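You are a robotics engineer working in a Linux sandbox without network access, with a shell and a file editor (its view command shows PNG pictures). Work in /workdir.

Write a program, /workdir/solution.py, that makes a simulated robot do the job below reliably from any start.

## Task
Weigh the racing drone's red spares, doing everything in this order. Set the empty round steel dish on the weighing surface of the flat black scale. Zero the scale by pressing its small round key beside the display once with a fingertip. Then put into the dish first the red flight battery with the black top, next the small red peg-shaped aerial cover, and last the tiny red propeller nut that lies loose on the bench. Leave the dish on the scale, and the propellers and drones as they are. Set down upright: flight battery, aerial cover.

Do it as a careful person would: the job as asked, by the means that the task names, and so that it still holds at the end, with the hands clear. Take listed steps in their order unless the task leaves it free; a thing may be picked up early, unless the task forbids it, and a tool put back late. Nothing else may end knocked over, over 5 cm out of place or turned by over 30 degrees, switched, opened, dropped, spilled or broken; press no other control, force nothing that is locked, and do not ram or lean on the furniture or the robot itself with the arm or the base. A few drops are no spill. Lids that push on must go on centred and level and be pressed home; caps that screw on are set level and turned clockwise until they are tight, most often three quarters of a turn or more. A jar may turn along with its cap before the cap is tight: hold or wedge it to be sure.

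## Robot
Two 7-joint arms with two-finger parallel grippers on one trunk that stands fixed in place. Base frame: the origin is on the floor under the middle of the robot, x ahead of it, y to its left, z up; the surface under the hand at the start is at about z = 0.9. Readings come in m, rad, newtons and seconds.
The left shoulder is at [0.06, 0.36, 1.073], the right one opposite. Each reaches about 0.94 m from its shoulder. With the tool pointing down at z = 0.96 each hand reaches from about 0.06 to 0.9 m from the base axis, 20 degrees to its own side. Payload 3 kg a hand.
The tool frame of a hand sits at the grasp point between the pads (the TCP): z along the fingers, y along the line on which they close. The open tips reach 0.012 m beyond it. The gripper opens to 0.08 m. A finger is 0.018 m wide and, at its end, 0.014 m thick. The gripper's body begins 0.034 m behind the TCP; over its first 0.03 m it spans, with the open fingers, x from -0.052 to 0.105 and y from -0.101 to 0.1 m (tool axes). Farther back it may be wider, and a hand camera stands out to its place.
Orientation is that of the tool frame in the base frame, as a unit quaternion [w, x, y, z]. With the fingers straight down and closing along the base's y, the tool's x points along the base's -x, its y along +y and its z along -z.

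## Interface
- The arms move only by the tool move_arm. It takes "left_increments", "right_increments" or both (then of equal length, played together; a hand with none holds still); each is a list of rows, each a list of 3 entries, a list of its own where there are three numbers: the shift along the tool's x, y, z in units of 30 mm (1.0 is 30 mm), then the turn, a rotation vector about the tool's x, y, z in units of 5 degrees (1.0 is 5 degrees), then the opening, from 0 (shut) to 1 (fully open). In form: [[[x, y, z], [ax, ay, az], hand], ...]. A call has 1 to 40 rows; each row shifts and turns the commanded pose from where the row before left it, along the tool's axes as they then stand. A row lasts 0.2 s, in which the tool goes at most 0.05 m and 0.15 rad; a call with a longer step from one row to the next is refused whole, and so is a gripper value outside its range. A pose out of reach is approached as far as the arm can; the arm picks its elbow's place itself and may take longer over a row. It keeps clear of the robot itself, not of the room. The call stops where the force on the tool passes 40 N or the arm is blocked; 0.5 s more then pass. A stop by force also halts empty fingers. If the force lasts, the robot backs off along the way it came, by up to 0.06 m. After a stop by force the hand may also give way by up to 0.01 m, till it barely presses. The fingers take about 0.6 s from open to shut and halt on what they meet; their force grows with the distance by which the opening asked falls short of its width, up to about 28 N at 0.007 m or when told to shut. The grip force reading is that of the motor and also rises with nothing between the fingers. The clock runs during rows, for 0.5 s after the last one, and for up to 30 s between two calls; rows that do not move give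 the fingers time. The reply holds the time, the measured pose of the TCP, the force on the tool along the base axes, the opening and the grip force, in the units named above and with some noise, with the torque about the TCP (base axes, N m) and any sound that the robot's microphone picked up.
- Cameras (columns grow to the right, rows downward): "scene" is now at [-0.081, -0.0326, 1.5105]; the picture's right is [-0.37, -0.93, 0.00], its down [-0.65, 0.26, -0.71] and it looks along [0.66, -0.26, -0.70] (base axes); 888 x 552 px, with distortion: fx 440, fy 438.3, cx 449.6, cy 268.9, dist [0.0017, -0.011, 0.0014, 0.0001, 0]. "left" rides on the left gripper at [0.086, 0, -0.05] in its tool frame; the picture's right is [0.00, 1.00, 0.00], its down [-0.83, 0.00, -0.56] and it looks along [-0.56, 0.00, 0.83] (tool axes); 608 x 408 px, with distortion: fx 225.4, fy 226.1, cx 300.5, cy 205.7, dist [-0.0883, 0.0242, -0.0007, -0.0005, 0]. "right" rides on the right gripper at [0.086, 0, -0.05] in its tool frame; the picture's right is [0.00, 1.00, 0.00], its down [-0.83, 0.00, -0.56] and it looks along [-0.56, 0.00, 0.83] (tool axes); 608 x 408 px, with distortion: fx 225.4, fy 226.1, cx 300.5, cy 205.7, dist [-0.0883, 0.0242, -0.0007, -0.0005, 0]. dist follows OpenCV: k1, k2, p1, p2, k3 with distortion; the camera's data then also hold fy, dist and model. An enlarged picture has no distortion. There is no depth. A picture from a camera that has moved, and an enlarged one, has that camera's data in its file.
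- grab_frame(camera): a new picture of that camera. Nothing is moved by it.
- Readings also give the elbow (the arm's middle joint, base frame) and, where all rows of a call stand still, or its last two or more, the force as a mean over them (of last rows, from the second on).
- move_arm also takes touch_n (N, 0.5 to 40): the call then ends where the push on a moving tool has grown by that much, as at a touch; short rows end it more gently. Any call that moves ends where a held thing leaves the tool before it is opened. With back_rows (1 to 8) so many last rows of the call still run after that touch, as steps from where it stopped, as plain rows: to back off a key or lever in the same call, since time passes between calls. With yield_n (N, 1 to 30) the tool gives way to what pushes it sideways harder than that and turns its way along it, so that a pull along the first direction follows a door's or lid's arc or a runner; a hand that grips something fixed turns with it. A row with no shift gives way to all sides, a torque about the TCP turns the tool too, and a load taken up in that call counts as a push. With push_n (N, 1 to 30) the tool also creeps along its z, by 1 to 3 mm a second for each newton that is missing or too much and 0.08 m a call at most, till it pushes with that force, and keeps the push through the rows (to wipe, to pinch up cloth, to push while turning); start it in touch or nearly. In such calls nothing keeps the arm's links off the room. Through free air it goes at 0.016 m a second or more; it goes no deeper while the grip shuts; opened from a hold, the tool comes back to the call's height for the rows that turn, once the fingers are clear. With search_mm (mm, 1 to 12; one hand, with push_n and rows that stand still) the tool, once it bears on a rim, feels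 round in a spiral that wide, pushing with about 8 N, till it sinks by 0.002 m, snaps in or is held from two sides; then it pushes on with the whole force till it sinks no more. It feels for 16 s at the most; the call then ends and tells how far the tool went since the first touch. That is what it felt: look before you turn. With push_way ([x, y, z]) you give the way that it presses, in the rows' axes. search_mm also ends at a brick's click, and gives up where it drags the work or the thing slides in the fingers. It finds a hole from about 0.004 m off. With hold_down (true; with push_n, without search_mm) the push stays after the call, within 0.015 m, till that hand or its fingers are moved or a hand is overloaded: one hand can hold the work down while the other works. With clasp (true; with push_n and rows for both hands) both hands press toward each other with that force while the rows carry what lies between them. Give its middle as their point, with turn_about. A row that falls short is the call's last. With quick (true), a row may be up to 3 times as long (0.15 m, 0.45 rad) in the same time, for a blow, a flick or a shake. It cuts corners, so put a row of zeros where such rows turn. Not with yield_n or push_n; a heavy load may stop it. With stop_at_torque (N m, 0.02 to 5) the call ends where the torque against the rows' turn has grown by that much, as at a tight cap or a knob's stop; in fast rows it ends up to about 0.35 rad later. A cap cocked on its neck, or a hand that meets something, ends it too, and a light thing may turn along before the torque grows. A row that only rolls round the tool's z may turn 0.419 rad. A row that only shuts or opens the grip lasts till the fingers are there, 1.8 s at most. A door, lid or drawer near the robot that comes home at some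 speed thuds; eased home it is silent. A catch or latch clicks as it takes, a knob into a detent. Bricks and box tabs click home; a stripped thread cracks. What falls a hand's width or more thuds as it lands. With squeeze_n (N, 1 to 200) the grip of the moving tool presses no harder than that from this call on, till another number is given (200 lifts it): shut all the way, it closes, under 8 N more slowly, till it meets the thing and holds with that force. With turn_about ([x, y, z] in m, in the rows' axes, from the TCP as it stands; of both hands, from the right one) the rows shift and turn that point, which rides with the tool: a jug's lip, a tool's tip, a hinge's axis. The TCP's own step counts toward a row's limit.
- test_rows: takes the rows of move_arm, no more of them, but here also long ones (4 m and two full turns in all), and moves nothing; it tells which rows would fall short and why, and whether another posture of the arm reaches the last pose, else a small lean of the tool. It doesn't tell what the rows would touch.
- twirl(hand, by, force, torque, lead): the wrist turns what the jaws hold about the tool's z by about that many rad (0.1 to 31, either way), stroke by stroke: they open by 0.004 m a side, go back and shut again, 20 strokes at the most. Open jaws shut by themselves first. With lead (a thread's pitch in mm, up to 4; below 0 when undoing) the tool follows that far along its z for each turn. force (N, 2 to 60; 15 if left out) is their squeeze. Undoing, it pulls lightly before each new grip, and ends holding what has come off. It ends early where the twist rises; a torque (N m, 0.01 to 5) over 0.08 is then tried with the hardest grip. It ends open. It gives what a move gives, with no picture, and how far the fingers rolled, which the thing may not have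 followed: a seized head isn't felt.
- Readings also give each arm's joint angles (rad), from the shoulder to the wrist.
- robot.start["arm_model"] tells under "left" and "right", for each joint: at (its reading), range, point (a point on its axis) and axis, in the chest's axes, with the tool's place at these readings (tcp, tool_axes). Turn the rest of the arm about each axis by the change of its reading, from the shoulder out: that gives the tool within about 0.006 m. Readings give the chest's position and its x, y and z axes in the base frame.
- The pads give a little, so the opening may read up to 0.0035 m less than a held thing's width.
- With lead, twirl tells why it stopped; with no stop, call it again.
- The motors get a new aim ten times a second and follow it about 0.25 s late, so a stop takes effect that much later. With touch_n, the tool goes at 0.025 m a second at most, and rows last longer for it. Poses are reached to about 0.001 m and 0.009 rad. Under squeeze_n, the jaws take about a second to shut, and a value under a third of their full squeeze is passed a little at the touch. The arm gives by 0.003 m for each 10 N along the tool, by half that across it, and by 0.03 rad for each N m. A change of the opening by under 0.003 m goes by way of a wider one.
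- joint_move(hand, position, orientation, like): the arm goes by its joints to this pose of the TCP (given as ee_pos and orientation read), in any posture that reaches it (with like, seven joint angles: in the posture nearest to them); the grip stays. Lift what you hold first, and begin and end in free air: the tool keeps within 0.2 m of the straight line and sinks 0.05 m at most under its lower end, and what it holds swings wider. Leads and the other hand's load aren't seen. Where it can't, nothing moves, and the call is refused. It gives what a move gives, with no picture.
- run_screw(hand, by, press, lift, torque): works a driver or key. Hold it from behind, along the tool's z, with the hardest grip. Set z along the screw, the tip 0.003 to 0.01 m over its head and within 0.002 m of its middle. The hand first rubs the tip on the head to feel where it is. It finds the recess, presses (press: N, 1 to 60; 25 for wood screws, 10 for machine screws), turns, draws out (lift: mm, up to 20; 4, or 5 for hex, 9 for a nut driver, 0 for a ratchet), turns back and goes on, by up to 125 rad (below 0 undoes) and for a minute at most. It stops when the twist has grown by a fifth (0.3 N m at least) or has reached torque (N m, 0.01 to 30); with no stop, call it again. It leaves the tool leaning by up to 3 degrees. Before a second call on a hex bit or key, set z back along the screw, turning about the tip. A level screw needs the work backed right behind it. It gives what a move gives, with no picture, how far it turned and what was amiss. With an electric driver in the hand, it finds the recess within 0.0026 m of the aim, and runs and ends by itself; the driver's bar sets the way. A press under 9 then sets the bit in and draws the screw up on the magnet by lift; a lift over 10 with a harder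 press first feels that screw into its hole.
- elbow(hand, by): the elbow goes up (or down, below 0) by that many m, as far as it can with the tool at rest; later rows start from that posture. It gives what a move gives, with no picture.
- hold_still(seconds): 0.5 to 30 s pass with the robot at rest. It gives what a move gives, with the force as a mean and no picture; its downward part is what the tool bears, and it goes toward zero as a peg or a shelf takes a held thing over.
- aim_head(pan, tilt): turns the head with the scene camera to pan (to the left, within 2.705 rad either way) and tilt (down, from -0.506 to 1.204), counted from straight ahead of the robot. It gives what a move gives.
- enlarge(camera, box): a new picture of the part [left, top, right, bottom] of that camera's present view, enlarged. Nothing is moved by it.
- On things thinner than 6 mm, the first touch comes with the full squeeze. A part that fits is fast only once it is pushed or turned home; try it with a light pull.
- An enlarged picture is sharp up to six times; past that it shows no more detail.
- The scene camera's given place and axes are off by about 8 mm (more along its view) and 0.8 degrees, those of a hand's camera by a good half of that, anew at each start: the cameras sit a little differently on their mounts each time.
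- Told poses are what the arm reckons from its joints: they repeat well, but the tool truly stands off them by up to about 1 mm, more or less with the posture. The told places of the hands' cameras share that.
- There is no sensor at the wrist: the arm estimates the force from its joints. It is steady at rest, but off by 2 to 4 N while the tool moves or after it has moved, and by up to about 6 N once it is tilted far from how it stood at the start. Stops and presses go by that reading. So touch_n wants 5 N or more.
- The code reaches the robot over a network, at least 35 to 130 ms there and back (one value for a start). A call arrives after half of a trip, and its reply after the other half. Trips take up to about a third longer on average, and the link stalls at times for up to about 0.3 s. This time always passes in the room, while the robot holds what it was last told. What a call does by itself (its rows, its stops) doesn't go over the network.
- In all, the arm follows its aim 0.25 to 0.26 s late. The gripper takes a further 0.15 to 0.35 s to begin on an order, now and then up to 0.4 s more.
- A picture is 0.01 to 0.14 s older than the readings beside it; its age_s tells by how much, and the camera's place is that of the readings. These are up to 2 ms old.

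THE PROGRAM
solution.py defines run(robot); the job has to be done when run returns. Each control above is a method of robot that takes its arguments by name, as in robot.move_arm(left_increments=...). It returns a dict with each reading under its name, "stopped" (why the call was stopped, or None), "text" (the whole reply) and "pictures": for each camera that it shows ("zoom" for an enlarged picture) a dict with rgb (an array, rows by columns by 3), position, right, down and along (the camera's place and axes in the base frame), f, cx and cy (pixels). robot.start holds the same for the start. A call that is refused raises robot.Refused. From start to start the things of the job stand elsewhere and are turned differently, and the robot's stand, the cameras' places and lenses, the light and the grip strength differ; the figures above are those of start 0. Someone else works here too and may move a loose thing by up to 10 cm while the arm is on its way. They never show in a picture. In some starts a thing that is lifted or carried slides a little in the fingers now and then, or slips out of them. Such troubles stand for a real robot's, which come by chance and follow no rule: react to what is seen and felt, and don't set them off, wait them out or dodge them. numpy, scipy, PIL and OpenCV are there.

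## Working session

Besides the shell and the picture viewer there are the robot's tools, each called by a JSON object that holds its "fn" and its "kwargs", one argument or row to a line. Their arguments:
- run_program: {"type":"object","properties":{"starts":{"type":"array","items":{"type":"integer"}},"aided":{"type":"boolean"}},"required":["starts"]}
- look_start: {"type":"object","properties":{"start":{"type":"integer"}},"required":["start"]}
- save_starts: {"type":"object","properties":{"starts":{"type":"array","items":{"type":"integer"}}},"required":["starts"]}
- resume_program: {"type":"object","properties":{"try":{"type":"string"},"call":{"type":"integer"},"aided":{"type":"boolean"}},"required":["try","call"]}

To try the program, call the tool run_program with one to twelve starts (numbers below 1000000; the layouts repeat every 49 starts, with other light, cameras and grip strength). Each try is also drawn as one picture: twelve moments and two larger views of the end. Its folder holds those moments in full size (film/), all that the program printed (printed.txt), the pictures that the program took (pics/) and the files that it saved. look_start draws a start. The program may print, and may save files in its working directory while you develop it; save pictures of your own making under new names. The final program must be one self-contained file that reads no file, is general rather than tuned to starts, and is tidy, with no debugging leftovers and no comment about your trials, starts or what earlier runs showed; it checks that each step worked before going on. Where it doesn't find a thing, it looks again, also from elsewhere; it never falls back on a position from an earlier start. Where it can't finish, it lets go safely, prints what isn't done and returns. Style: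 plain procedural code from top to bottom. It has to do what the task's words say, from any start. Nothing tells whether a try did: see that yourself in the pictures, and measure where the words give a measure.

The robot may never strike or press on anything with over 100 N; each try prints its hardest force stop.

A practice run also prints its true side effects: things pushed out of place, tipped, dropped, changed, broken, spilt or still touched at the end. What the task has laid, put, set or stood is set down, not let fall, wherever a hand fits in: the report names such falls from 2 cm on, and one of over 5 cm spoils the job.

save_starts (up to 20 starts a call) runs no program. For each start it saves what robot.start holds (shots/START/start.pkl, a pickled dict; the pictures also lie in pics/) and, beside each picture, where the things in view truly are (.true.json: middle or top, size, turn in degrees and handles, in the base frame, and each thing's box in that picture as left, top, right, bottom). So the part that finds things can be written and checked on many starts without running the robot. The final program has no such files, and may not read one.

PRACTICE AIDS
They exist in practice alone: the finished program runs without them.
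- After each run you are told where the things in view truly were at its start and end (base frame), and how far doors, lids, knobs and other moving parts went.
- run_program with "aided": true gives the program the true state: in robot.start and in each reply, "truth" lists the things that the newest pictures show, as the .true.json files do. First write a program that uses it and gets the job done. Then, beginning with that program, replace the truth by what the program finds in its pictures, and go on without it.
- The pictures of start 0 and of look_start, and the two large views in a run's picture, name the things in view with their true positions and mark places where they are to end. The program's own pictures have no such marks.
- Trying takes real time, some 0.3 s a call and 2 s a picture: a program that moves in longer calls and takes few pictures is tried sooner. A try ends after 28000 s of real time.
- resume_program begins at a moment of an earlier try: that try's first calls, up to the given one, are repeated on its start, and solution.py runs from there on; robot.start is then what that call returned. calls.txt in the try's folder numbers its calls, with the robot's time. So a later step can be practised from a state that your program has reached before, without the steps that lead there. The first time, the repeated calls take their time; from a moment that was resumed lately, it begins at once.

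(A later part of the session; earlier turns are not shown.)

```bash
cd /workdir; cat src/a_head.py src/b_pictures.py
```

```text
"""Weigh the racing drone's red spares.

The hands first fly over the bench to calibrate the cameras, map the clutter and find the
things. Every grasp and set-down is then chosen for its clearance in that map, corrected by a
close look, and checked by the finger gap and by another look.
"""
import itertools

import cv2
import numpy as np
from scipy import ndimage
from scipy.optimize import least_squares
from scipy.spatial.transform import Rotation

UP = np.array([0.0, 0.0, 1.0])
BENCH = 0.9
SIDE = {'left': 1, 'right': -1}

# Shapes of the things, each in a frame at the middle of its foot with z up.
HEIGHT = {'scale': 0.018, 'dish': 0.042, 'battery': 0.074, 'cover': 0.029, 'nut': 0.007}
RADIUS = {'scale': 0.095, 'dish': 0.074, 'battery': 0.025, 'cover': 0.0125, 'nut': 0.006}
DISH_FLOOR = (0.0615, 0.014)                # radius and height
PAN = np.array([-0.018, 0.0, 0.018])        # middle of the weighing surface
KEY = np.array([0.074, 0.049, 0.021])       # top of the zero key
DISPLAY = np.array([0.074, 0.0, 0.018])     # middle of the display
ZERO_WRITING = 0.036                        # "0 g" is shorter than this on it, a weight is longer

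# The grid over the bench in which the clutter is mapped.
CELL = 0.004
CORNER = np.array([0.14, -0.62, BENCH])
CELLS = np.array([240, 300, 90])

# Directions, spread evenly over the sphere, from which the things' outlines are tabulated.
SIGHTS = np.array([(np.sqrt(1 - z * z) * np.cos(2.39996 * k), np.sqrt(1 - z * z) * np.sin(2.39996 * k), z)
                   for k, z in enumerate(np.linspace(-1, 1, 400))])

rng = np.random.default_rng(0)
state = {}      # the robot, its last readings and the maps
mounts = {}     # camera -> shift and turn of the camera on its mount
gains = {}      # camera -> white balance
things = {}     # name -> (position, axes) where it was last seen
arms = {}       # hand -> commanded opening, elbow swivel and load


# ---------------------------------------------------------------- geometry

def unit(v):
    return v / np.maximum(np.linalg.norm(v, axis=-1, keepdims=True), 1e-9)


def dot(a, b):
    return (a * b).sum(-1, keepdims=True)


def norm(v):
    return np.linalg.norm(v, axis=-1)


def ramp(x, zero, one):
    return np.clip((x - zero) / (one - zero), 0, 1)


def apply(axes, v):
    return (axes @ np.asarray(v)[..., None])[..., 0]


def turn(order, *degrees):
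    """Rotation matrices from Euler angles, which may be arrays."""
    angles = np.stack(np.broadcast_arrays(*degrees), -1).astype(float)
    return Rotation.from_euler(order, angles, degrees=True).as_matrix()


def spin(yaw):
    return turn('ZX', yaw, 0)


def tool_axes(yaw, lean=0, bank=0):
    """Fingers down, turned by yaw, banked along the closing line and leant about it."""
    return turn('ZXY', yaw, bank, lean) @ np.diag([-1.0, 1.0, -1.0])


def lattice(*ticks):
    return np.stack(np.meshgrid(*ticks, indexing='ij'), -1).reshape(-1, len(ticks))


def block(*excess):
    """Signed distance to a box or cylinder, from the excess over each of its bounds."""
    excess = np.stack(excess)
    return np.sqrt((np.maximum(excess, 0) ** 2).sum(0)) + np.minimum(excess.max(0), 0)


def solid(name, points):
    """Signed distance to a thing from points in its own frame."""
    x, y, z = np.moveaxis(points, -1, 0)
    r, level = np.hypot(x, y), np.maximum(-z, z - HEIGHT[name])
    if name == 'scale':
        return block(block(abs(x) - 0.08, abs(y) - 0.059) - 0.015, level)
    if name == 'battery':
        return block(abs(x) - 0.0172, abs(y) - 0.0155, level + 0.002) - 0.002
    if name == 'dish':
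        wall = 0.94 * (r - RADIUS[name]) + 0.34 * (HEIGHT[name] - z)
        return np.minimum(block(abs(wall + 0.001) - 0.0015, level),
                          block(wall, np.maximum(-z, z - DISH_FLOOR[1])))
    shaft, flange = (0.008, 0.003) if name == 'cover' else (0.0042, 0.002)
    return np.minimum(block(r - shaft, level), block(r - RADIUS[name], np.maximum(-z, z - flange)))


def distance_to(name, points):
    position, axes = things[name]
    return solid(name, (points - position) @ axes)


def point_of(name, local):
    position, axes = things[name]
    return position + apply(axes, local)


def middle(name):
    return point_of(name, UP * HEIGHT[name] / 2)


def ground(name, points):
    """The points, lowered onto what would bear that thing there: bench, scale or dish."""
    points = points * [1, 1, 0] + UP * BENCH
    if name != 'scale':
        points[..., 2] += HEIGHT['scale'] * (distance_to('scale', points + UP * 0.01) < 0)
    if name not in ('scale', 'dish'):
        floor = point_of('dish', UP * DISH_FLOOR[1])
        inside = norm((points - floor)[..., :2]) < DISH_FLOOR[0]
        points[..., 2] = np.where(inside, floor[2], points[..., 2])
    return points


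# ---------------------------------------------------------------- pictures

def make_view(camera, picture):
    """An undistorted picture with its camera's data and a mask of the usable pixels."""
    lens = np.array([[picture['f'], 0, picture['cx']],
                     [0, picture.get('fy', picture['f']), picture['cy']], [0, 0, 1.0]])
    distortion = np.array(picture.get('dist', np.zeros(5)), float)
    rgb = cv2.undistort(np.asarray(picture['rgb'], np.uint8), lens, distortion)
    view = {'camera': camera, 'lens': lens, 'rgb': rgb, 'seen': np.ones(rgb.shape[:2], np.uint8),
            'enough': 0.6, 'position': np.array(picture['position'], float),
            'axes': np.column_stack([picture['right'], picture['down'], picture['along']])}
    correct_mount(view)
    return view


def correct_mount(view):
    error = mounts[view['camera']]
    view['eye'] = view['position'] + view['axes'] @ error[:3]
    view['matrix'] = view['lens'] @ (view['axes'] @ Rotation.from_rotvec(error[3:]).as_matrix()).T


def project(view, points):
    pixel = (points - view['eye']) @ view['matrix'].T
    return pixel[..., :2] / np.maximum(pixel[..., 2:], 1e-3)


def pixels(view, points):
    """Rows and columns of points in a view, and which of them it shows."""
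    pixel = project(view, points).round().astype(int)
    height, width = view['seen'].shape
    row, column = pixel[..., 1].clip(0, height - 1), pixel[..., 0].clip(0, width - 1)
    return row, column, (row == pixel[..., 1]) & (column == pixel[..., 0]) & (view['seen'][row, column] > 0)


def mask_fingers(view, position, axes, gap):
    for side in (-1, 1):
        corners = np.array([(x, side * (gap / 2 + y), z)
                            for z, wide, thick in ((0.013, 0.011, 0.017), (-0.034, 0.015, 0.045))
                            for x in (-wide, wide) for y in (-0.002, thick)])
        outline = cv2.convexHull(project(view, position + corners @ axes.T).astype(np.int32))
        cv2.fillConvexPoly(view['seen'], outline, 0)


def mask_load(name, view):
    """A copy of a view without the things that stand on this one; less of it then has to show."""
    view = dict(view, seen=view['seen'].copy())
    for other, (foot, _) in things.items():
        if foot[2] > things[name][0][2] + 0.01 and norm(foot - things[name][0]) < RADIUS[name]:
            corners = project(view, point_of(other, 1.1 * hull(other))).astype(np.int32)
            cv2.fillConvexPoly(view['seen'], cv2.convexHull(corners), 0)
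            view['enough'] = 0.15
    return view


def calibrate(views):
    """Find how the cameras sit on their mounts: rays to the same feature have to meet."""
    sift, features = cv2.SIFT_create(contrastThreshold=0.015, enable_precise_upscale=True), []
    for view in views:
        grey = 255 * (cv2.cvtColor(view['rgb'], cv2.COLOR_RGB2GRAY) / 255) ** 0.7
        keys, codes = sift.detectAndCompute(grey.astype(np.uint8), view['seen'])
        features.append(([(*key.pt, 1) for key in keys], np.sqrt(codes / codes.sum(1, keepdims=True))))
    pairs, spots = [], []
    for i, j in itertools.combinations(range(len(views)), 2):
        if norm(views[i]['eye'] - views[j]['eye']) > 0.02:
            for best, second in cv2.BFMatcher().knnMatch(features[i][1], features[j][1], k=2):
                if best.distance < 0.75 * second.distance:
                    pairs.append((i, j))
                    spots.append((features[i][0][best.queryIdx], features[j][0][best.trainIdx]))
    pairs, spots = np.array(pairs), np.array(spots)

    def misses(errors):
        mounts.update(zip(mounts, errors.reshape(3, 6)))
        for view in views:
            correct_mount(view)
        rays = unit(apply(np.linalg.inv([view['matrix'] for view in views])[pairs], spots))
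        base = np.diff(np.array([view['eye'] for view in views])[pairs], axis=1)
        skew = dot(np.cross(rays[:, 0], rays[:, 1]), base[:, 0])[:, 0]
        return np.r_[225 * skew / norm(norm(np.cross(base, rays))), errors / 0.02]

    errors = np.zeros(18)
    for limit in (10, 1.5, 0.8):
        good = abs(misses(errors)[:len(pairs)]) < limit
        pairs, spots = pairs[good], spots[good]
        errors = least_squares(misses, errors, loss='soft_l1', f_scale=0.3, x_scale=0.005).x
    misses(errors)


def white_balance(views):
    """Channel gains that give the bench, which fills most of these views, its beige."""
    points = lattice(np.arange(0.35, 0.85, 0.01), np.arange(-0.3, 0.3, 0.01), [BENCH])
    colours = []
    for view in views:
        row, column, shown = pixels(view, points)
        colours.append(view['rgb'][row, column][shown] + 0.5)
    colours = np.vstack(colours)
    colours = colours[(colours[:, 1] > 105) & (colours[:, 1] < 215)]
    return np.median((colours[:, 1:2] + [14, 0, -21]) / colours, 0).astype(np.float32)


RED, DARK, PALE, GREEN, GLOSSY, STEEL, EDGE, BARE, NOT_RED, PLAIN = range(10)


def classify(view):
    """Give each pixel its share in the classes above."""
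    view['colour'] = cv2.GaussianBlur(view['rgb'].astype(np.float32), (0, 0), 0.7) * gains[view['camera']]
    r, g, b = cv2.split(view['colour'])
    tinge = g - (r + b) / 2
    red = ramp((r - 1.5 * g + 0.5 * b) / (r + 25), 0.1, 0.38)
    bare = (ramp((r - b) / np.minimum(0.2 * g + 3, 17), 0.75, 1.25) * ramp(r - b, 60, 50)
            * ramp(abs(tinge - 3), 11, 7) * ramp(g, 32, 45) * (1 - red))
    steel = (1 - bare) * (1 - red)
    dark = steel * ramp(g, 110, 60)
    green = ramp(tinge, 3, 8) * ramp(g - r, 0, 5) * ramp(g - r, 40, 30) * ramp(g, 60, 90)
    light = cv2.GaussianBlur(np.log(g + 30), (0, 0), 0.6)
    edge = cv2.magnitude(cv2.Sobel(light, -1, 1, 0), cv2.Sobel(light, -1, 0, 1))
    edge = cv2.GaussianBlur(ramp(edge, 0.1, 0.5), (0, 0), 1.5)
    view['classes'] = (255 * cv2.merge([
        red, dark, (1 - red) * ramp(g, 60, 100), green, (steel * (1 - green) + dark) / 2, steel * (1 - 0.6 * edge),
        edge, bare, 1 - red, (1 - red) * (1 - 0.7 * steel * ramp(g, 80, 45))])).astype(np.uint8)


# ---------------------------------------------------------------- the map of the clutter

def stereo_points(first, second):
    """Points on whatever is not bare bench, from two views side by side."""
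    base = second['eye'] - first['eye']
    right, focal = unit(base), 300
    down = unit(np.cross(first['matrix'][2], right))
    level = np.array([[focal, 0, 500], [0, focal, 270], [0, 0, 1]]) @ [right, down, np.cross(right, down)]
    pair = [cv2.warpPerspective((255 * ramp(view['colour'], 0, 255) ** 0.6).astype(np.uint8),
                                level @ np.linalg.inv(view['matrix']), (900, 540)) for view in (first, second)]
    matcher = cv2.StereoSGBM_create(0, 96, 5, 300, 2400, 1, uniquenessRatio=12, speckleWindowSize=60,
                                    speckleRange=1, mode=cv2.STEREO_SGBM_MODE_HH)
    shift = matcher.compute(*pair) / 16
    row, column = np.nonzero(shift > 15)
    depth = focal * norm(base) / shift[row, column]
    points = first['eye'] + depth[:, None] * np.c_[column, row, np.ones(len(row))] @ np.linalg.inv(level).T
    for view in (first, second):
        row, column, shown = pixels(view, points)
        points = points[shown & (ndimage.maximum_filter(view['classes'][..., BARE], 3)[row, column] < 128)]
    return points


def cells_of(points):
    index = ((points - CORNER) / CELL).round().astype(int).clip(0, CELLS - 1)
    return index[..., 0], index[..., 1], index[..., 2]


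def seen_through(views, points):
    """In how many of the views bare bench shows at these points."""
    count = np.zeros(len(points), int)
    for view in views:
        row, column, shown = pixels(view, points)
        count += shown & (ndimage.minimum_filter(view['classes'][..., BARE], 3)[row, column] > 128)
    return count


def map_heights(views):
    """The height of the clutter over each cell of the bench, and where the bench is bare."""
    hits, votes = np.zeros(CELLS, np.uint8), np.zeros(CELLS, np.uint8)
    for first, second in zip(views[::2], views[1::2]):
        points = stereo_points(first, second)
        hit = np.zeros(CELLS, np.uint8)
        hit[cells_of(points[((points > CORNER) & (points < CORNER + CELL * CELLS)).all(1)])] = 1
        hits += hit
        votes += ndimage.maximum_filter(hit, (1, 1, 3))
    cells = np.argwhere((votes >= 2) & (2 * hits > ndimage.maximum_filter(hits, (1, 1, 5))))
    cells = cells[seen_through(views, CORNER + CELL * cells) < 3]
    full = np.zeros(CELLS, np.float32)
    full[tuple(cells.T)] = 1
    cells = cells[ndimage.uniform_filter(full, 5)[tuple(cells.T)] * 125 > 6.5]
    state['heights'] = np.zeros(CELLS[:2])
    np.maximum.at(state['heights'], (cells[:, 0], cells[:, 1]), CELL * cells[:, 2])
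    state['bare'] = seen_through(views, bench_cells().reshape(-1, 3)).reshape(CELLS[:2]) >= 3


def bench_cells():
    return CORNER + CELL * lattice(range(CELLS[0]), range(CELLS[1]), [0]).reshape(*CELLS[:2], 3)


def map_clutter():
    """Take the things of the job out of the map, and tabulate the distance to what is left."""
    heights, bare = state['heights'], state['bare']
    for name, (position, _) in things.items():
        if name == 'scale':
            under = distance_to(name, bench_cells()) < 0.008
        else:
            under = norm(bench_cells() - position) < RADIUS[name] + (0.005 if name == 'cover' else 0.012)
        low = under & (heights < min(HEIGHT[name] + 0.035, 0.082))
        heights[low], bare[low] = 0, True
        patches = ndimage.label(heights, np.ones((3, 3)))[0]
        heights[~np.isin(patches, patches[~under])] = 0     # what is higher stays only if it reaches in from outside
    low = heights < 0.06                                    # lone spikes on low clutter are noise
    heights[low] = np.minimum(heights, ndimage.percentile_filter(heights, 75, 5).clip(CELL))[low]
    np.maximum(heights, ndimage.grey_closing(heights * (heights > 0.1), 5), out=heights)     # so are holes in tall clutter
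    unseen = ndimage.distance_transform_edt(~bare & (heights == 0), CELL) > 0.014
    unseen[:np.argmax(bare.mean(1) > 0.6) + 15] = False     # the free space before the bench's front edge
    heights[unseen] = 0.3                                   # what could not be measured counts as tall
    filled = (CELL * np.arange(CELLS[2]) <= heights[..., None]) & (heights[..., None] > 0)
    state['room'] = ndimage.distance_transform_edt(~filled, CELL).astype(np.float32)


# ---------------------------------------------------------------- finding the things

def outline(name, eyes, rays):
    """Cast rays from each eye (in the thing's frame) at a thing.

    Gives the points where they hit it or just pass it, and the class that a picture should show
    there; rays that pass far off come last, with the class -1.
    """
    margin = {'scale': 0.008, 'dish': 0.008, 'battery': 0.005}.get(name, 0.0035)
    centre = UP * HEIGHT[name] / 2
    reach = np.hypot(RADIUS[name] * (1.25 if name == 'scale' else 1), centre[2]) + margin
    sight = unit(centre - eyes)[:, None]
    across = unit(np.cross(sight, [0.31, 0.53, 0.79]))
    k = np.random.default_rng(0).permutation(rays)[:, None]
    points = centre + reach * np.sqrt(k / rays) * (np.cos(2.39996 * k) * across
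                                                   + np.sin(2.39996 * k) * np.cross(sight, across))
    way = unit(points - eyes[:, None])
    points = points - reach * way
    nearest, miss = points.copy(), np.ones(points.shape[:2])
    for _ in range(32):
        distance = solid(name, points)
        closer = distance < miss
        nearest[closer], miss[closer] = points[closer], distance[closer]
        points += way * (np.maximum(distance, reach / 25) * (distance > 1e-4))[..., None]
    x, y, z = np.moveaxis(nearest, -1, 0)
    paint, backdrop = RED, NOT_RED
    if name == 'scale':
        paint, backdrop = np.where((abs(x - DISPLAY[0]) < 0.0125) & (abs(y) < 0.03), GREEN, GLOSSY), BARE
    elif name == 'dish':
        ring = (z > HEIGHT[name] - 0.002) | (np.hypot(np.hypot(x, y) - DISH_FLOOR[0], z - DISH_FLOOR[1]) < 0.0015)
        paint, backdrop = np.where(ring, EDGE, STEEL), BARE
    elif name == 'battery':
        label = (abs(y) > 0.016) & (abs(x) < 0.0155)
        black = (abs(z - 0.0355) > 0.033) | (label & (abs(z - 0.039) > 0.023))
        paint, backdrop = np.where(black, DARK, np.where(label, PALE, RED)), PLAIN
    paint = np.where(miss <= 1e-4, paint, np.where(miss < margin, backdrop, -1))
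    order = np.argsort(paint < 0, axis=1, kind='stable')[:, :(paint >= 0).sum(1).max()]
    return np.take_along_axis(nearest, order[..., None], 1), np.take_along_axis(paint, order, 1)


def agreement(view, positions, axes, points, paint):
    """How well one view shows an outline in each of these poses: 0 to 1, or -1 out of sight."""
    row, column, shown = pixels(view, positions[:, None] + points @ axes.transpose(0, 2, 1))
    value = view['classes'][row, column, paint]
    score, weights, around = 0, 1e-6, 1
    for kind in np.flatnonzero(np.bincount(paint.ravel() + 1)[1:]):
        used = shown & (paint == kind)
        area = used.sum(1)
        share = (value * used).sum(1) / np.maximum(255 * area, 1)
        if kind >= BARE:
            around = 0.7 + 0.3 * share if kind == BARE else share ** 2
        else:
            weight = (paint == kind).sum(1) * {RED: 3, EDGE: 8, GREEN: 10}.get(kind, 1)
            score, weights = score + weight * np.log(0.05 + 0.95 * share), weights + weight
    in_sight = (shown & (paint >= 0)).sum(1) > view['enough'] * (paint >= 0).sum(1)
    return np.where(in_sight, np.exp(score / weights) * around, -1)


def consensus(scores):
    """The mean over the better views, since others may be blocked; two at least, if there are two."""
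    scores = -np.sort(-np.array(scores), 0)
    needed = np.maximum(np.ceil((scores >= 0).sum(0) * 0.6), min(2, len(scores)))
    return (scores.clip(0) * (np.arange(len(scores))[:, None] < needed)).sum(0) / needed


def resting_poses(name):
    """The ways a thing can rest: its axes, and the height of its middle over the ground."""
    yaws = {'scale': range(0, 360, 15), 'battery': range(0, 180, 20)}.get(name, [0])
    poses = [(spin(yaw), HEIGHT[name] / 2) for yaw in yaws]
    lying = {'battery': [(90, 0, 0.019), (90, 90, 0.019)], 'cover': [(100, 0, 0.01)]}.get(name, [])
    return poses + [(turn('ZYZ', yaw, tip, roll), height)
                    for tip, roll, height in lying for yaw in range(0, 360, 30)]


def refine(name, views, position, axes, spread, normal=UP):
    """Slide and turn a pose in the plane with that normal till it fits best: score, position, axes."""
    centre = UP * HEIGHT[name] / 2
    pivot = position + axes @ centre
    views = [view for view in views if pixels(view, pivot)[2]] or views
    swing = 0.1 if name == 'scale' else 0.25 * (name == 'battery' or axes[:, 2] @ normal < 0.9)
    for shrink in (1, 0.7, 0.45, 0.3, 0.15):
        angles = np.unique(np.linspace(-swing, swing, 5)) * shrink
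        turned = Rotation.from_rotvec(angles[:, None] * normal).as_matrix() @ axes
        which = np.arange(150) % len(turned)
        pivots = pivot + np.cross(rng.normal(size=(150, 3)), normal) * spread * shrink
        pivots[:len(turned)] = pivot
        scores = []
        for view in views:
            points, paint = outline(name, (view['eye'] - pivot) @ turned + centre, 500 + 3000 // len(views))
            scores.append(agreement(view, pivots - turned[which] @ centre, turned[which], points[which], paint[which]))
        score = consensus(scores)
        pivot, axes = pivots[score.argmax()], turned[which[score.argmax()]]
    return score.max(), pivot - axes @ centre, axes


def locate(name, views, near, reach):
    """The best fit of a thing within reach of a point: its score, position and axes."""
    step = min(RADIUS[name] / 3, 0.012 if name == 'scale' else 0.006)
    ticks = np.arange(-reach, reach, step)
    spots = ground(name, near + lattice(ticks, ticks, [0]))
    kind, hints, looks = {'scale': GLOSSY, 'dish': STEEL}.get(name, RED), 0, 0
    for view in views:
        row, column, shown = pixels(view, spots + UP * min(HEIGHT[name] / 2, 0.025))
        hint = (shown & (view['classes'][row, column, kind] > 80)).reshape(len(ticks), -1)
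        hints = hints + ndimage.maximum_filter(hint, 9 if name == 'battery' else 3).ravel() * shown
        looks = looks + shown
    clutter = ndimage.minimum_filter(state['heights'], 5)[cells_of(spots)[:2]]
    spots = spots[(hints >= 0.41 * looks) & (clutter < HEIGHT[name] + 0.02)]
    if not len(spots):
        return 0, None, None
    views = sorted(views, key=lambda view: -pixels(view, spots)[2].mean())
    rests = resting_poses(name)
    axes = np.repeat([rest[0] for rest in rests], len(spots), 0)
    positions = np.vstack([spots + UP * rest[1] for rest in rests]) - axes @ (UP * HEIGHT[name] / 2)
    points, paint = state['outlines'][name]
    for count, used in ((100, views[:4]), (400, views)):
        score = []
        for part in np.array_split(np.arange(len(axes)), len(axes) // 1500 + 1):
            sides = [(apply(axes[part].transpose(0, 2, 1), view['eye'] - positions[part]) @ SIGHTS.T).argmax(1)
                     for view in used]
            score.append(consensus([agreement(view, positions[part], axes[part], points[k, :count], paint[k, :count])
                                    for view, k in zip(used, sides)]))
        best = np.argsort(-np.concatenate(score))[:800]
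        positions, axes = positions[best], axes[best]
    fits = []
    while len(positions) and len(fits) < 3:
        fits.append(refine(name, views, positions[0], axes[0], step))
        other = (norm(positions - positions[0]) > RADIUS[name]) | (abs(axes[:, 2] - axes[0, 2]).max(1) > 0.5)
        positions, axes = positions[other], axes[other]
    state['fits'] = fits  #DEBUG
    return max(fits, key=lambda fit: fit[0])
```

```bash
cd /workdir; cat src/c_plan.py
```

```text
# ---------------------------------------------------------------- the shape of the arms

def beads(start, end, radius, count):
    return [(*point, radius) for point in np.linspace(start, end, count)]


# The right arm's links (length, offset, twist) and joint ranges; the left arm is its mirror image.
LINKS = [(0, 0, 0), (0, 0, -90), (0, 0.316, 90), (0.0825, 0, 90), (-0.0825, 0.384, -90), (0, 0, 90), (0.088, 0, 90)]
RANGES = np.array([[-2.8, -1.67, -2.8, 0.15, -2.8, -0.52, -3.6], [2.8, 1.67, 2.8, 2.9, 2.8, 3.0, 2.03]])

# Spheres (x, y, z, radius) that fill the links, by the number of the link's frame; 7 is the tool's.
BULK = {
    1: beads((0, -0.08, 0), (0, -0.19, 0), 0.062, 4),
    2: beads((0, 0, -0.1), (0, 0, -0.06), 0.06, 2) + beads((0.0825, 0.02, 0), (0.0825, 0.06, 0), 0.058, 2)
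    + [(0.04, 0.03, -0.035, 0.06)],
    3: beads((0, 0, 0.02), (0, 0, 0.06), 0.058, 2) + beads((-0.0825, 0.06, 0), (-0.0825, 0.1, 0), 0.058, 2)
    + [(-0.04, 0.035, 0.03, 0.06)],
    4: beads((0, 0, -0.25), (0, 0, -0.2), 0.057, 3) + beads((0, 0.025, -0.16), (0, 0.06, -0.1), 0.048, 3)
    + beads((0, 0.08, -0.07), (0, 0.08, 0), 0.048, 3) + [(0, 0.04, 0, 0.052)],
    5: [(0, 0, -0.005, 0.052), (0.045, 0, 0, 0.05)] + beads((0.088, 0.035, 0), (0.088, -0.02, 0), 0.047, 3),
    6: [(0, 0, 0.07, 0.047), (0.035, 0.035, 0.08, 0.028), (0.05, 0.05, 0.083, 0.022)],
    7: beads((0, -0.085, -0.052), (0, 0.085, -0.052), 0.021, 12) + beads((0, -0.08, -0.085), (0, 0.08, -0.085), 0.025, 8)
    + [(0.093, 0, -0.066, 0.022)] + beads((0.04, 0, -0.091), (0.07, 0, -0.079), 0.008, 3)
    + [(-0.047, y, z, 0.006) for y in (-0.012, 0.012) for z in (-0.053, -0.08)],
}
FINGER = np.array([(x, y, z) for x in (-0.008, 0.008) for z, inner, outer in (
    (0.011, 0.001, 0.014), (-0.004, 0.001, 0.016), (-0.012, 0.001, 0.024), (-0.021, 0.008, 0.033), (-0.03, 0.008, 0.04))
    for y in (inner, (inner + outer) / 2, outer)])
COMFORT = np.array([0.025] * 6 + [0.014, 0.006])    # room wanted by the links, the hand and the fingers
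HAND_CAMERA = np.array([0.086, 0.0, -0.05])


def shoulder(hand):
    return np.array([0.06, 0.36 * SIDE[hand], 1.073])


def frames(hand, joints):
    """Position and axes of each link, and last of the tool, at these joint angles."""
    mirror = np.diag([1.0, -SIDE[hand], 1.0])
    angles = np.degrees(joints) * [1, 1, 1, -1, 1, -1, 1] + [0, 0, 0, 0, 0, 180, 45]
    position, axes, chain = shoulder(hand), mirror, []
    for k, (length, offset, twist) in enumerate(LINKS):
        position = position + length * axes[..., 0]
        axes = axes @ turn('XZ', twist, angles[..., k])
        position = position + offset * axes[..., 2]
        chain.append((position, axes))
    return chain + [(position + 0.207 * axes[..., 2], axes @ spin(135) @ mirror)]


def posture(hand, position, axes, swivel):
    """Joint angles for a stance (a tool pose, and the elbow's swing inward in degrees), and if it has any."""
    def angle(start, end, about):
        return np.arctan2(dot(np.cross(start, end), about), dot(start, end))

    mirror = np.array([1.0, -SIDE[hand], 1.0])
    along, closing = axes[..., 2] * mirror, axes[..., 1] * mirror * mirror[1]
    upper, lower = np.hypot(0.316, 0.0825), np.hypot(0.384, 0.0825)
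    flange = (position - shoulder(hand)) * mirror - 0.207 * along
    aside = unit(np.cross(flange, along))
    swivel = np.radians(swivel)[..., None]
    roll = 0 * swivel
    for k in range(14):     # bisect for where the wrist sits around the tool's axis
        knuckle = np.cos(roll) * np.cross(along, aside) + np.sin(roll) * aside
        wrist = flange - 0.088 * knuckle
        span, out = norm(wrist)[..., None], unit(wrist)
        inward = unit(np.cross(UP, out))
        bulge = np.cos(swivel) * np.cross(out, inward) + np.sin(swivel) * inward
        rise, fall = (np.arccos(np.clip((a * a + span * span - b * b) / (2 * a * span), -1, 1)) + np.arcsin(0.0825 / a)
                      for a, b in ((upper, lower), (lower, upper)))
        forearm = np.cos(fall) * out - np.sin(fall) * bulge
        miss = dot(forearm, np.cross(knuckle, along))
        roll = roll + np.sign(miss) * 0.7 / 2 ** k
    arm = np.cos(rise) * out + np.sin(rise) * bulge
    elbow_axis, wrist_axis = np.cross(bulge, out), unit(np.cross(forearm, along))
    joints = np.concatenate([
        np.arctan2(arm[..., 1:2], arm[..., :1]), np.arccos(arm[..., 2:]),
        angle(unit(np.cross(UP, arm)), elbow_axis, arm), rise + fall,
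        angle(elbow_axis, wrist_axis, forearm), angle(forearm, along, wrist_axis),
        (angle(wrist_axis, closing, along) + 3.927) % (2 * np.pi) - 3.927], -1)
    back = joints[..., :3] * [1, -1, 1] - np.pi * np.sign(joints[..., :3]) * [1, 0, 1]
    joints[..., :3] = np.where(abs(joints[..., 2:3]) > 2.4, back, joints[..., :3])
    return joints, ((abs(miss) < 1e-3) & (dot(forearm, knuckle) > 0.15) & (span < upper + lower - 0.0005)
                    & (joints > RANGES[0]) & (joints < RANGES[1])).all(-1)


def stance_at(hand, joints):
    chain = frames(hand, joints)
    elbow, wrist = (link[0] - shoulder(hand) for link in chain[3:5])
    leftward = unit(np.cross(UP, wrist))
    swivel = np.arctan2(dot(elbow, leftward), dot(elbow, np.cross(unit(wrist), leftward)))[..., 0]
    return (*chain[-1], -SIDE[hand] * np.degrees(swivel))


def stretched(joints):
    return joints[..., 3] < 1.25


def raised(hand, stance, height):
    """A stance that much higher: straight up, or where the arm is stretched, about the shoulder and a little back."""
    position, axes, swivel = stance
    height = np.asarray(height)[..., None]
    if not stretched(posture(hand, *stance)[0]):
        return position + UP * height, axes, swivel
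    arm = position - shoulder(hand)
    lift = Rotation.from_rotvec(unit(np.cross(arm, UP)) * height / norm(arm[:2])).as_matrix()
    return shoulder(hand) + lift @ arm * (1 - 0.12 * height.clip(-0.15, 0.15)), lift @ axes, swivel


# ---------------------------------------------------------------- choosing grasps and places

def room(points, without=None):
    """Distance from points to the bench, the clutter and all things but one."""
    cells = np.moveaxis((points - CORNER) / CELL, -1, 0)
    free = ndimage.map_coordinates(state['room'], cells, order=1, mode='nearest')
    free = np.minimum(np.hypot(free, CELL * (cells[2] - CELLS[2]).clip(0)), points[..., 2] - BENCH)
    for name in things.keys() - {without}:
        near = abs(points - middle(name)).max(-1) < RADIUS[name] + 0.11
        free[near] = np.minimum(free[near], distance_to(name, points[near]) - 0.004 * (name == 'battery'))
    return free


def placed(position, axes, points):
    return position[..., None, :] + points @ np.swapaxes(axes, -1, -2)


def clearances(hand, joints, gap, without, floor):
    """The room around each part of the arm, last the fingers, whose tips may come down to the floor."""
    chain, parts = frames(hand, joints), []
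    for link, spheres in BULK.items():
        spheres = np.array(spheres)
        parts.append((room(placed(*chain[link], spheres[:, :3]), without) - spheres[:, 3]).min(-1))
    fingers = FINGER + [0, gap / 2, 0]
    points = placed(*chain[7], np.r_[fingers, fingers * [1, -1, 1]])
    points[..., 2] = np.maximum(points[..., 2], floor + 0.007)
    return np.stack(parts + [room(points, without).min(-1) - 0.001], -1)


def ease(hand, joints, gap, without=None, floor=BENCH, wanted=COMFORT):
    """A mark for the arm's clearance in each posture: -0.5 is touching, 1 is as wanted, spare room adds a little."""
    shares = clearances(hand, joints, gap, without, floor) / wanted
    return np.interp(shares.min(-1), (-9, 0, 0.5, 1), (-18, -0.5, 0.5, 1)) + 0.04 * ramp(shares[..., :7].min(-1), 1, 3)


def strain(joints):
    """A cost for postures with the wrist rolled nearly to its stop, or the elbow nearly straight."""
    return 0.2 * ramp(abs(joints[..., 6] - RANGES[:, 6].mean()), 2.3, 2.8) + 0.3 * ramp(joints[..., 3], 0.72, 0.54)


def hull(name):
    """Points around a thing, in its own frame."""
    ring = RADIUS[name] * spin(np.arange(0, 360, 15))[..., 0]
    return np.vstack([0.35 * ring, 0.7 * ring] + [ring + UP * HEIGHT[name] * level for level in (0, 0.5, 1)])


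def upright(name):
    return things[name][1][2, 2] > 0.9


OPENING = {'dish': 0.03, 'battery': 0.054, 'cover': 0.038, 'nut': 0.026}
GRIPPED = {'dish': (0.0015, 0.012), 'battery': (0.029, 0.044), 'cover': (0.011, 0.034), 'nut': (0.003, 0.014)}
# A load is carried as high over things as the fingers reach down along it, so that it cannot drag if it slides.
HOVER = {'dish': 0.026, 'battery': 0.016, 'cover': 0.014, 'nut': 0.014}


def grasp_stances(name, choices):
    """Stances for grasps given as (yaw, lean, bank, swivel, height of the grip, way short of the axis)."""
    position, axes = things[name]
    yaw, lean, bank, swivel, height, short = choices.T
    height = height - 0.0035 * ramp(short, 0.0045, 0.0065)      # fingers that barely reach must grip lower
    if name == 'battery' or not upright(name):
        column, step = (0, 90) if upright(name) else (2, 180)
        skew = (yaw - np.degrees(np.arctan2(axes[1, column], axes[0, column])) + step / 2) % step - step / 2
        square = (name == 'battery') | (abs(skew) < 30)
        yaw, height = yaw - skew * square, np.where(square, height, HEIGHT[name] / 2)
    points = position + height[:, None] * axes[:, 2]
    if name == 'dish':
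        side = np.where(bank > 0, 1, -1)
        points = points - 0.069 * side[:, None] * spin(yaw)[..., 1]
        bank = 17 * side
    tool = tool_axes(yaw, lean, bank)
    points = points + short[:, None] * spin(yaw)[..., 0]
    tips = abs(tool[:, 2]) @ [0.009, OPENING[name] / 2 + 0.012, 0.012]
    points[:, 2] = np.maximum(points[:, 2], ground(name, middle(name))[2] + tips + 0.001)
    return points, tool, swivel


def plan_grasps(hand, name):
    """The best ways for a hand to grasp a thing, no two alike: a list of (merit, stance)."""
    lean, bank, height, short = {
        'dish': ((-15, 25), 1, (0.03, 0.034), (0, 0)),
        'battery': ((-20, 45), 0, (0.069, 0.071), (0, 0)),
        'cover': ((-20, 64), 12, (0.02, 0.026), (0, 0.0065)),
        'nut': ((-26, 26), 0, (0, 0), (-0.022, 0.022))}[name]
    if not upright(name):
        lean, bank, height, short = (-60, 60), 0, (0.66 * HEIGHT[name], 0.72 * HEIGHT[name]), (-0.004, 0.004)
    low, high = np.array([(-200, 200), lean, (-bank, bank), (-30, 100), height, short]).T
    plain = np.array([0, 0, 0, 0, height[0], 0])
    choices = rng.uniform(low, high, (12000, 6))
    choices[:600] = np.where(rng.random((600, 6)) < [0, 0.4, 0.9 * (name != 'dish'), 1, 0.5, 1], plain, choices[:600])
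    for shrink in (0.06, 0.05, 0.04, 0.03, 0.02, 0.015, 0.01, 0):
        position, axes, swivel = grasp_stances(name, choices)
        joints, reached = posture(hand, position, axes, swivel)
        usable = np.flatnonzero(reached & (stretched(joints) | (swivel == 0)))[:2500]
        choices, position, axes, joints = choices[usable], position[usable], axes[usable], joints[usable]
        if not len(usable):
            return []
        eye = position + apply(axes, HAND_CAMERA) + UP * 0.05
        sight = room(np.linspace(eye, middle(name) + UP * 0.015, 14, axis=1), name).min(1)
        merit = (ease(hand, joints, OPENING[name], name, ground(name, middle(name))[2])
                 - abs(choices - plain) @ [0, 0.004 if upright(name) else 0.001, 0.01, 0.001, 12, 50]
                 - 0.2 * ramp(sight, 0.012, 0) - 0.1 * stretched(joints) - strain(joints)
                 - (name == 'nut') * (choices[:, 1] / 21) ** 2
                 - 0.3 * (not upright(name)) * (abs(axes[..., 1] @ things[name][1][:, 2]) > 0.1)
                 - 0.1 * (name == 'battery') * abs(axes[..., 1] @ things[name][1][:, 1]))
        order = np.argsort(-merit)
        kinds = np.c_[np.arctan2(axes[:, 1, 1], axes[:, 0, 1]) // 0.5, np.round(choices[:, 1] / 10)]
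        best = order[np.sort(np.unique(kinds[order], axis=0, return_index=True)[1])][:50]
        grasps = [(merit[k], (position[k], axes[k], choices[k, 3])) for k in best]
        parents = np.repeat(choices[np.r_[order[:15], best[:15]]], 30, 0)
        noise = rng.normal(size=parents.shape) * (high - low) * shrink * [0.5, 1, 4, 1, 4, 4]
        noise[parents[:, 3] == 0, 3] = 0
        choices = np.r_[choices[best], np.clip(parents + noise, low, high)]
    return grasps


def held_as(name, stance):
    """A thing's pose in the frame of the tool."""
    position, axes = things[name]
    return (position - stance[0]) @ stance[1], stance[1].T @ axes


def plan_place(hand, name, held, grasp, goals):
    """The best of the goals (positions, axes, costs) for a thing held since that grasp: merit and stance.

    The line on which the fingers close keeps its slope.
    """
    level = abs(goals[1][:, 2] @ held[1][1] - grasp[1][2, 1]) < 0.2
    spots, turned, costs = (part[level] if level.any() else part for part in goals)
    axes = turned @ held[1].T
    position = spots - apply(axes, held[0])
    joints, reached = posture(hand, position, axes, np.zeros(len(axes)))
    usable = np.flatnonzero(reached & ~stretched(joints))
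    if not len(usable):
        return -9, None
    merit = ease(hand, joints[usable], OPENING[name] - 0.004, name, ground(name, spots[0])[2]) - costs[usable]
    roll = abs(joints[usable, 6] - posture(hand, *grasp)[0][6])
    merit -= strain(joints[usable]) + 0.04 * roll + 0.03 * roll ** 2
    best = usable[merit.argmax()]
    return merit.max(), (position[best], axes[best], 0.0)


def plan_transfer(name, grasps, goals):
    """Of grasps (merit, hand, stance), the one that best allows one of the goals: merit, hand, stance."""
    best, best_rank = (-9, None, None), -99
    for merit, hand, stance in grasps[:60]:
        if 1.3 * merit + 0.3 < best_rank + 0.03:
            break
        place = plan_place(hand, name, held_as(name, stance), stance, goals)[0]
        rank = min(merit, place) + 0.3 * (merit + place)
        if rank > best_rank and place > -9:
            best, best_rank = (min(merit, place), hand, stance), rank
    return best


def plan_touch(name, point, stroke=0):
    """The roomiest way to put shut fingertips on a point of a thing and make a stroke: merit, hand, stance."""
    yaws = np.arange(-180.0, 180, 5)
    position, axes, options = point + UP * 0.012, tool_axes(yaws), []
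    for hand in SIDE:
        joints, reached = posture(hand, position, axes, 0 * yaws)
        before, after = (posture(hand, position + shift, axes, 0 * yaws)[0] for shift in (UP * 0.03, stroke))
        merit = (np.minimum(ease(hand, joints, 0.0, name), ease(hand, after, 0.0, name)) - strain(joints)
                 + ease(hand, before, 0.0, name, BENCH, 1.7 * COMFORT) - 9 * ~reached - 0.1 * (hand == 'left'))
        options.append((merit.max(), hand, (position, axes[merit.argmax()], 0.0)))
    return max(options, key=lambda option: option[0])


def standing(spots, costs, step):
    """Goals for a thing upright on each of the spots, turned every way."""
    yaws = np.arange(0, 360, step)
    return np.repeat(spots, len(yaws), 0), spin(np.tile(yaws, len(spots))), np.repeat(costs, len(yaws))


def on_scale(name):
    return standing(point_of('scale', PAN)[None], [0.0], 5)


def in_dish(name):
    """Goals on a ring in the dish, well apart from what is there, and so that nothing is carried over the battery."""
    floor, outward = point_of('dish', UP * DISH_FLOOR[1]), spin(np.arange(0, 360, 15))[..., 0]
    spots = floor + {'battery': 0.031, 'cover': 0.036, 'nut': 0.038}[name] * outward
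    costs, side = np.zeros(len(spots)), (name != 'battery') * unit(things[name][0] - floor)
    for other in things.keys() - {'scale', 'dish', name}:
        costs += 3 * ramp(distance_to(other, spots + UP * 0.002) - RADIUS[name], 0.012, 0)
        side -= 0.7 * unit(things[other][0] - floor)
    costs += 0.3 * (1 - outward @ unit(side))
    return standing(spots[costs < 1], costs[costs < 1], 10)


def open_spots(name):
    """The widest stretches of bare bench near a thing, and their costs."""
    spots = bench_cells()[::3, ::3].reshape(-1, 3)
    width = ndimage.distance_transform_edt(state['bare'] & (state['heights'] == 0), CELL)[::3, ::3].ravel()
    for other in things.keys() - {name}:
        width = np.minimum(width, distance_to(other, spots + UP * 0.005) - 0.01)
    costs = (ramp(width, 0.07, 0.02) + 0.5 * norm(spots - middle(name))
             + 3 * (norm(spots - shoulder('right')) - 0.6).clip(0))
    chosen = []
    while len(chosen) < 28:
        apart = [norm(spots - spots[k]) > 0.05 for k in chosen]
        chosen.append(np.where(np.all(apart, 0), costs, 99).argmin())
    return spots[chosen], costs[chosen] - costs.min()


def on_bench(name):
    """Goals on the open bench. A lying thing is stood up there, or else laid crosswise, which makes that easier.

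    The hand has no room to turn the cover all the way, but from a tilt it settles on its wide flange.
    """
    spots, turned, costs = standing(*open_spots(name), 15)
    if upright(name):
        return spots, turned, costs
    axes, goals = things[name][1], []
    lying = np.degrees(np.arccos(axes[2, 2]))
    for tilt, cost in ([(18, 0), (24, 0.1), (30, 0.3)] if name == 'cover' else [(0, 0)]) + [(lying, 1.0)]:
        tilted = Rotation.from_rotvec(unit(np.cross(axes[:, 2], UP)) * (lying - tilt), degrees=True).as_matrix() @ axes
        foot = tilted[:, 2] * [-1, -1, 0] * HEIGHT[name] / 2 + UP * RADIUS[name] * np.sin(np.radians(tilt))
        lengthwise = (tilt == lying) * abs(turned[:, 0] @ tilted[:, 2])
        goals.append((spots + turned @ foot, turned @ tilted, costs + cost + 0.6 * lengthwise))
    return [np.concatenate(part) for part in zip(*goals)]
```

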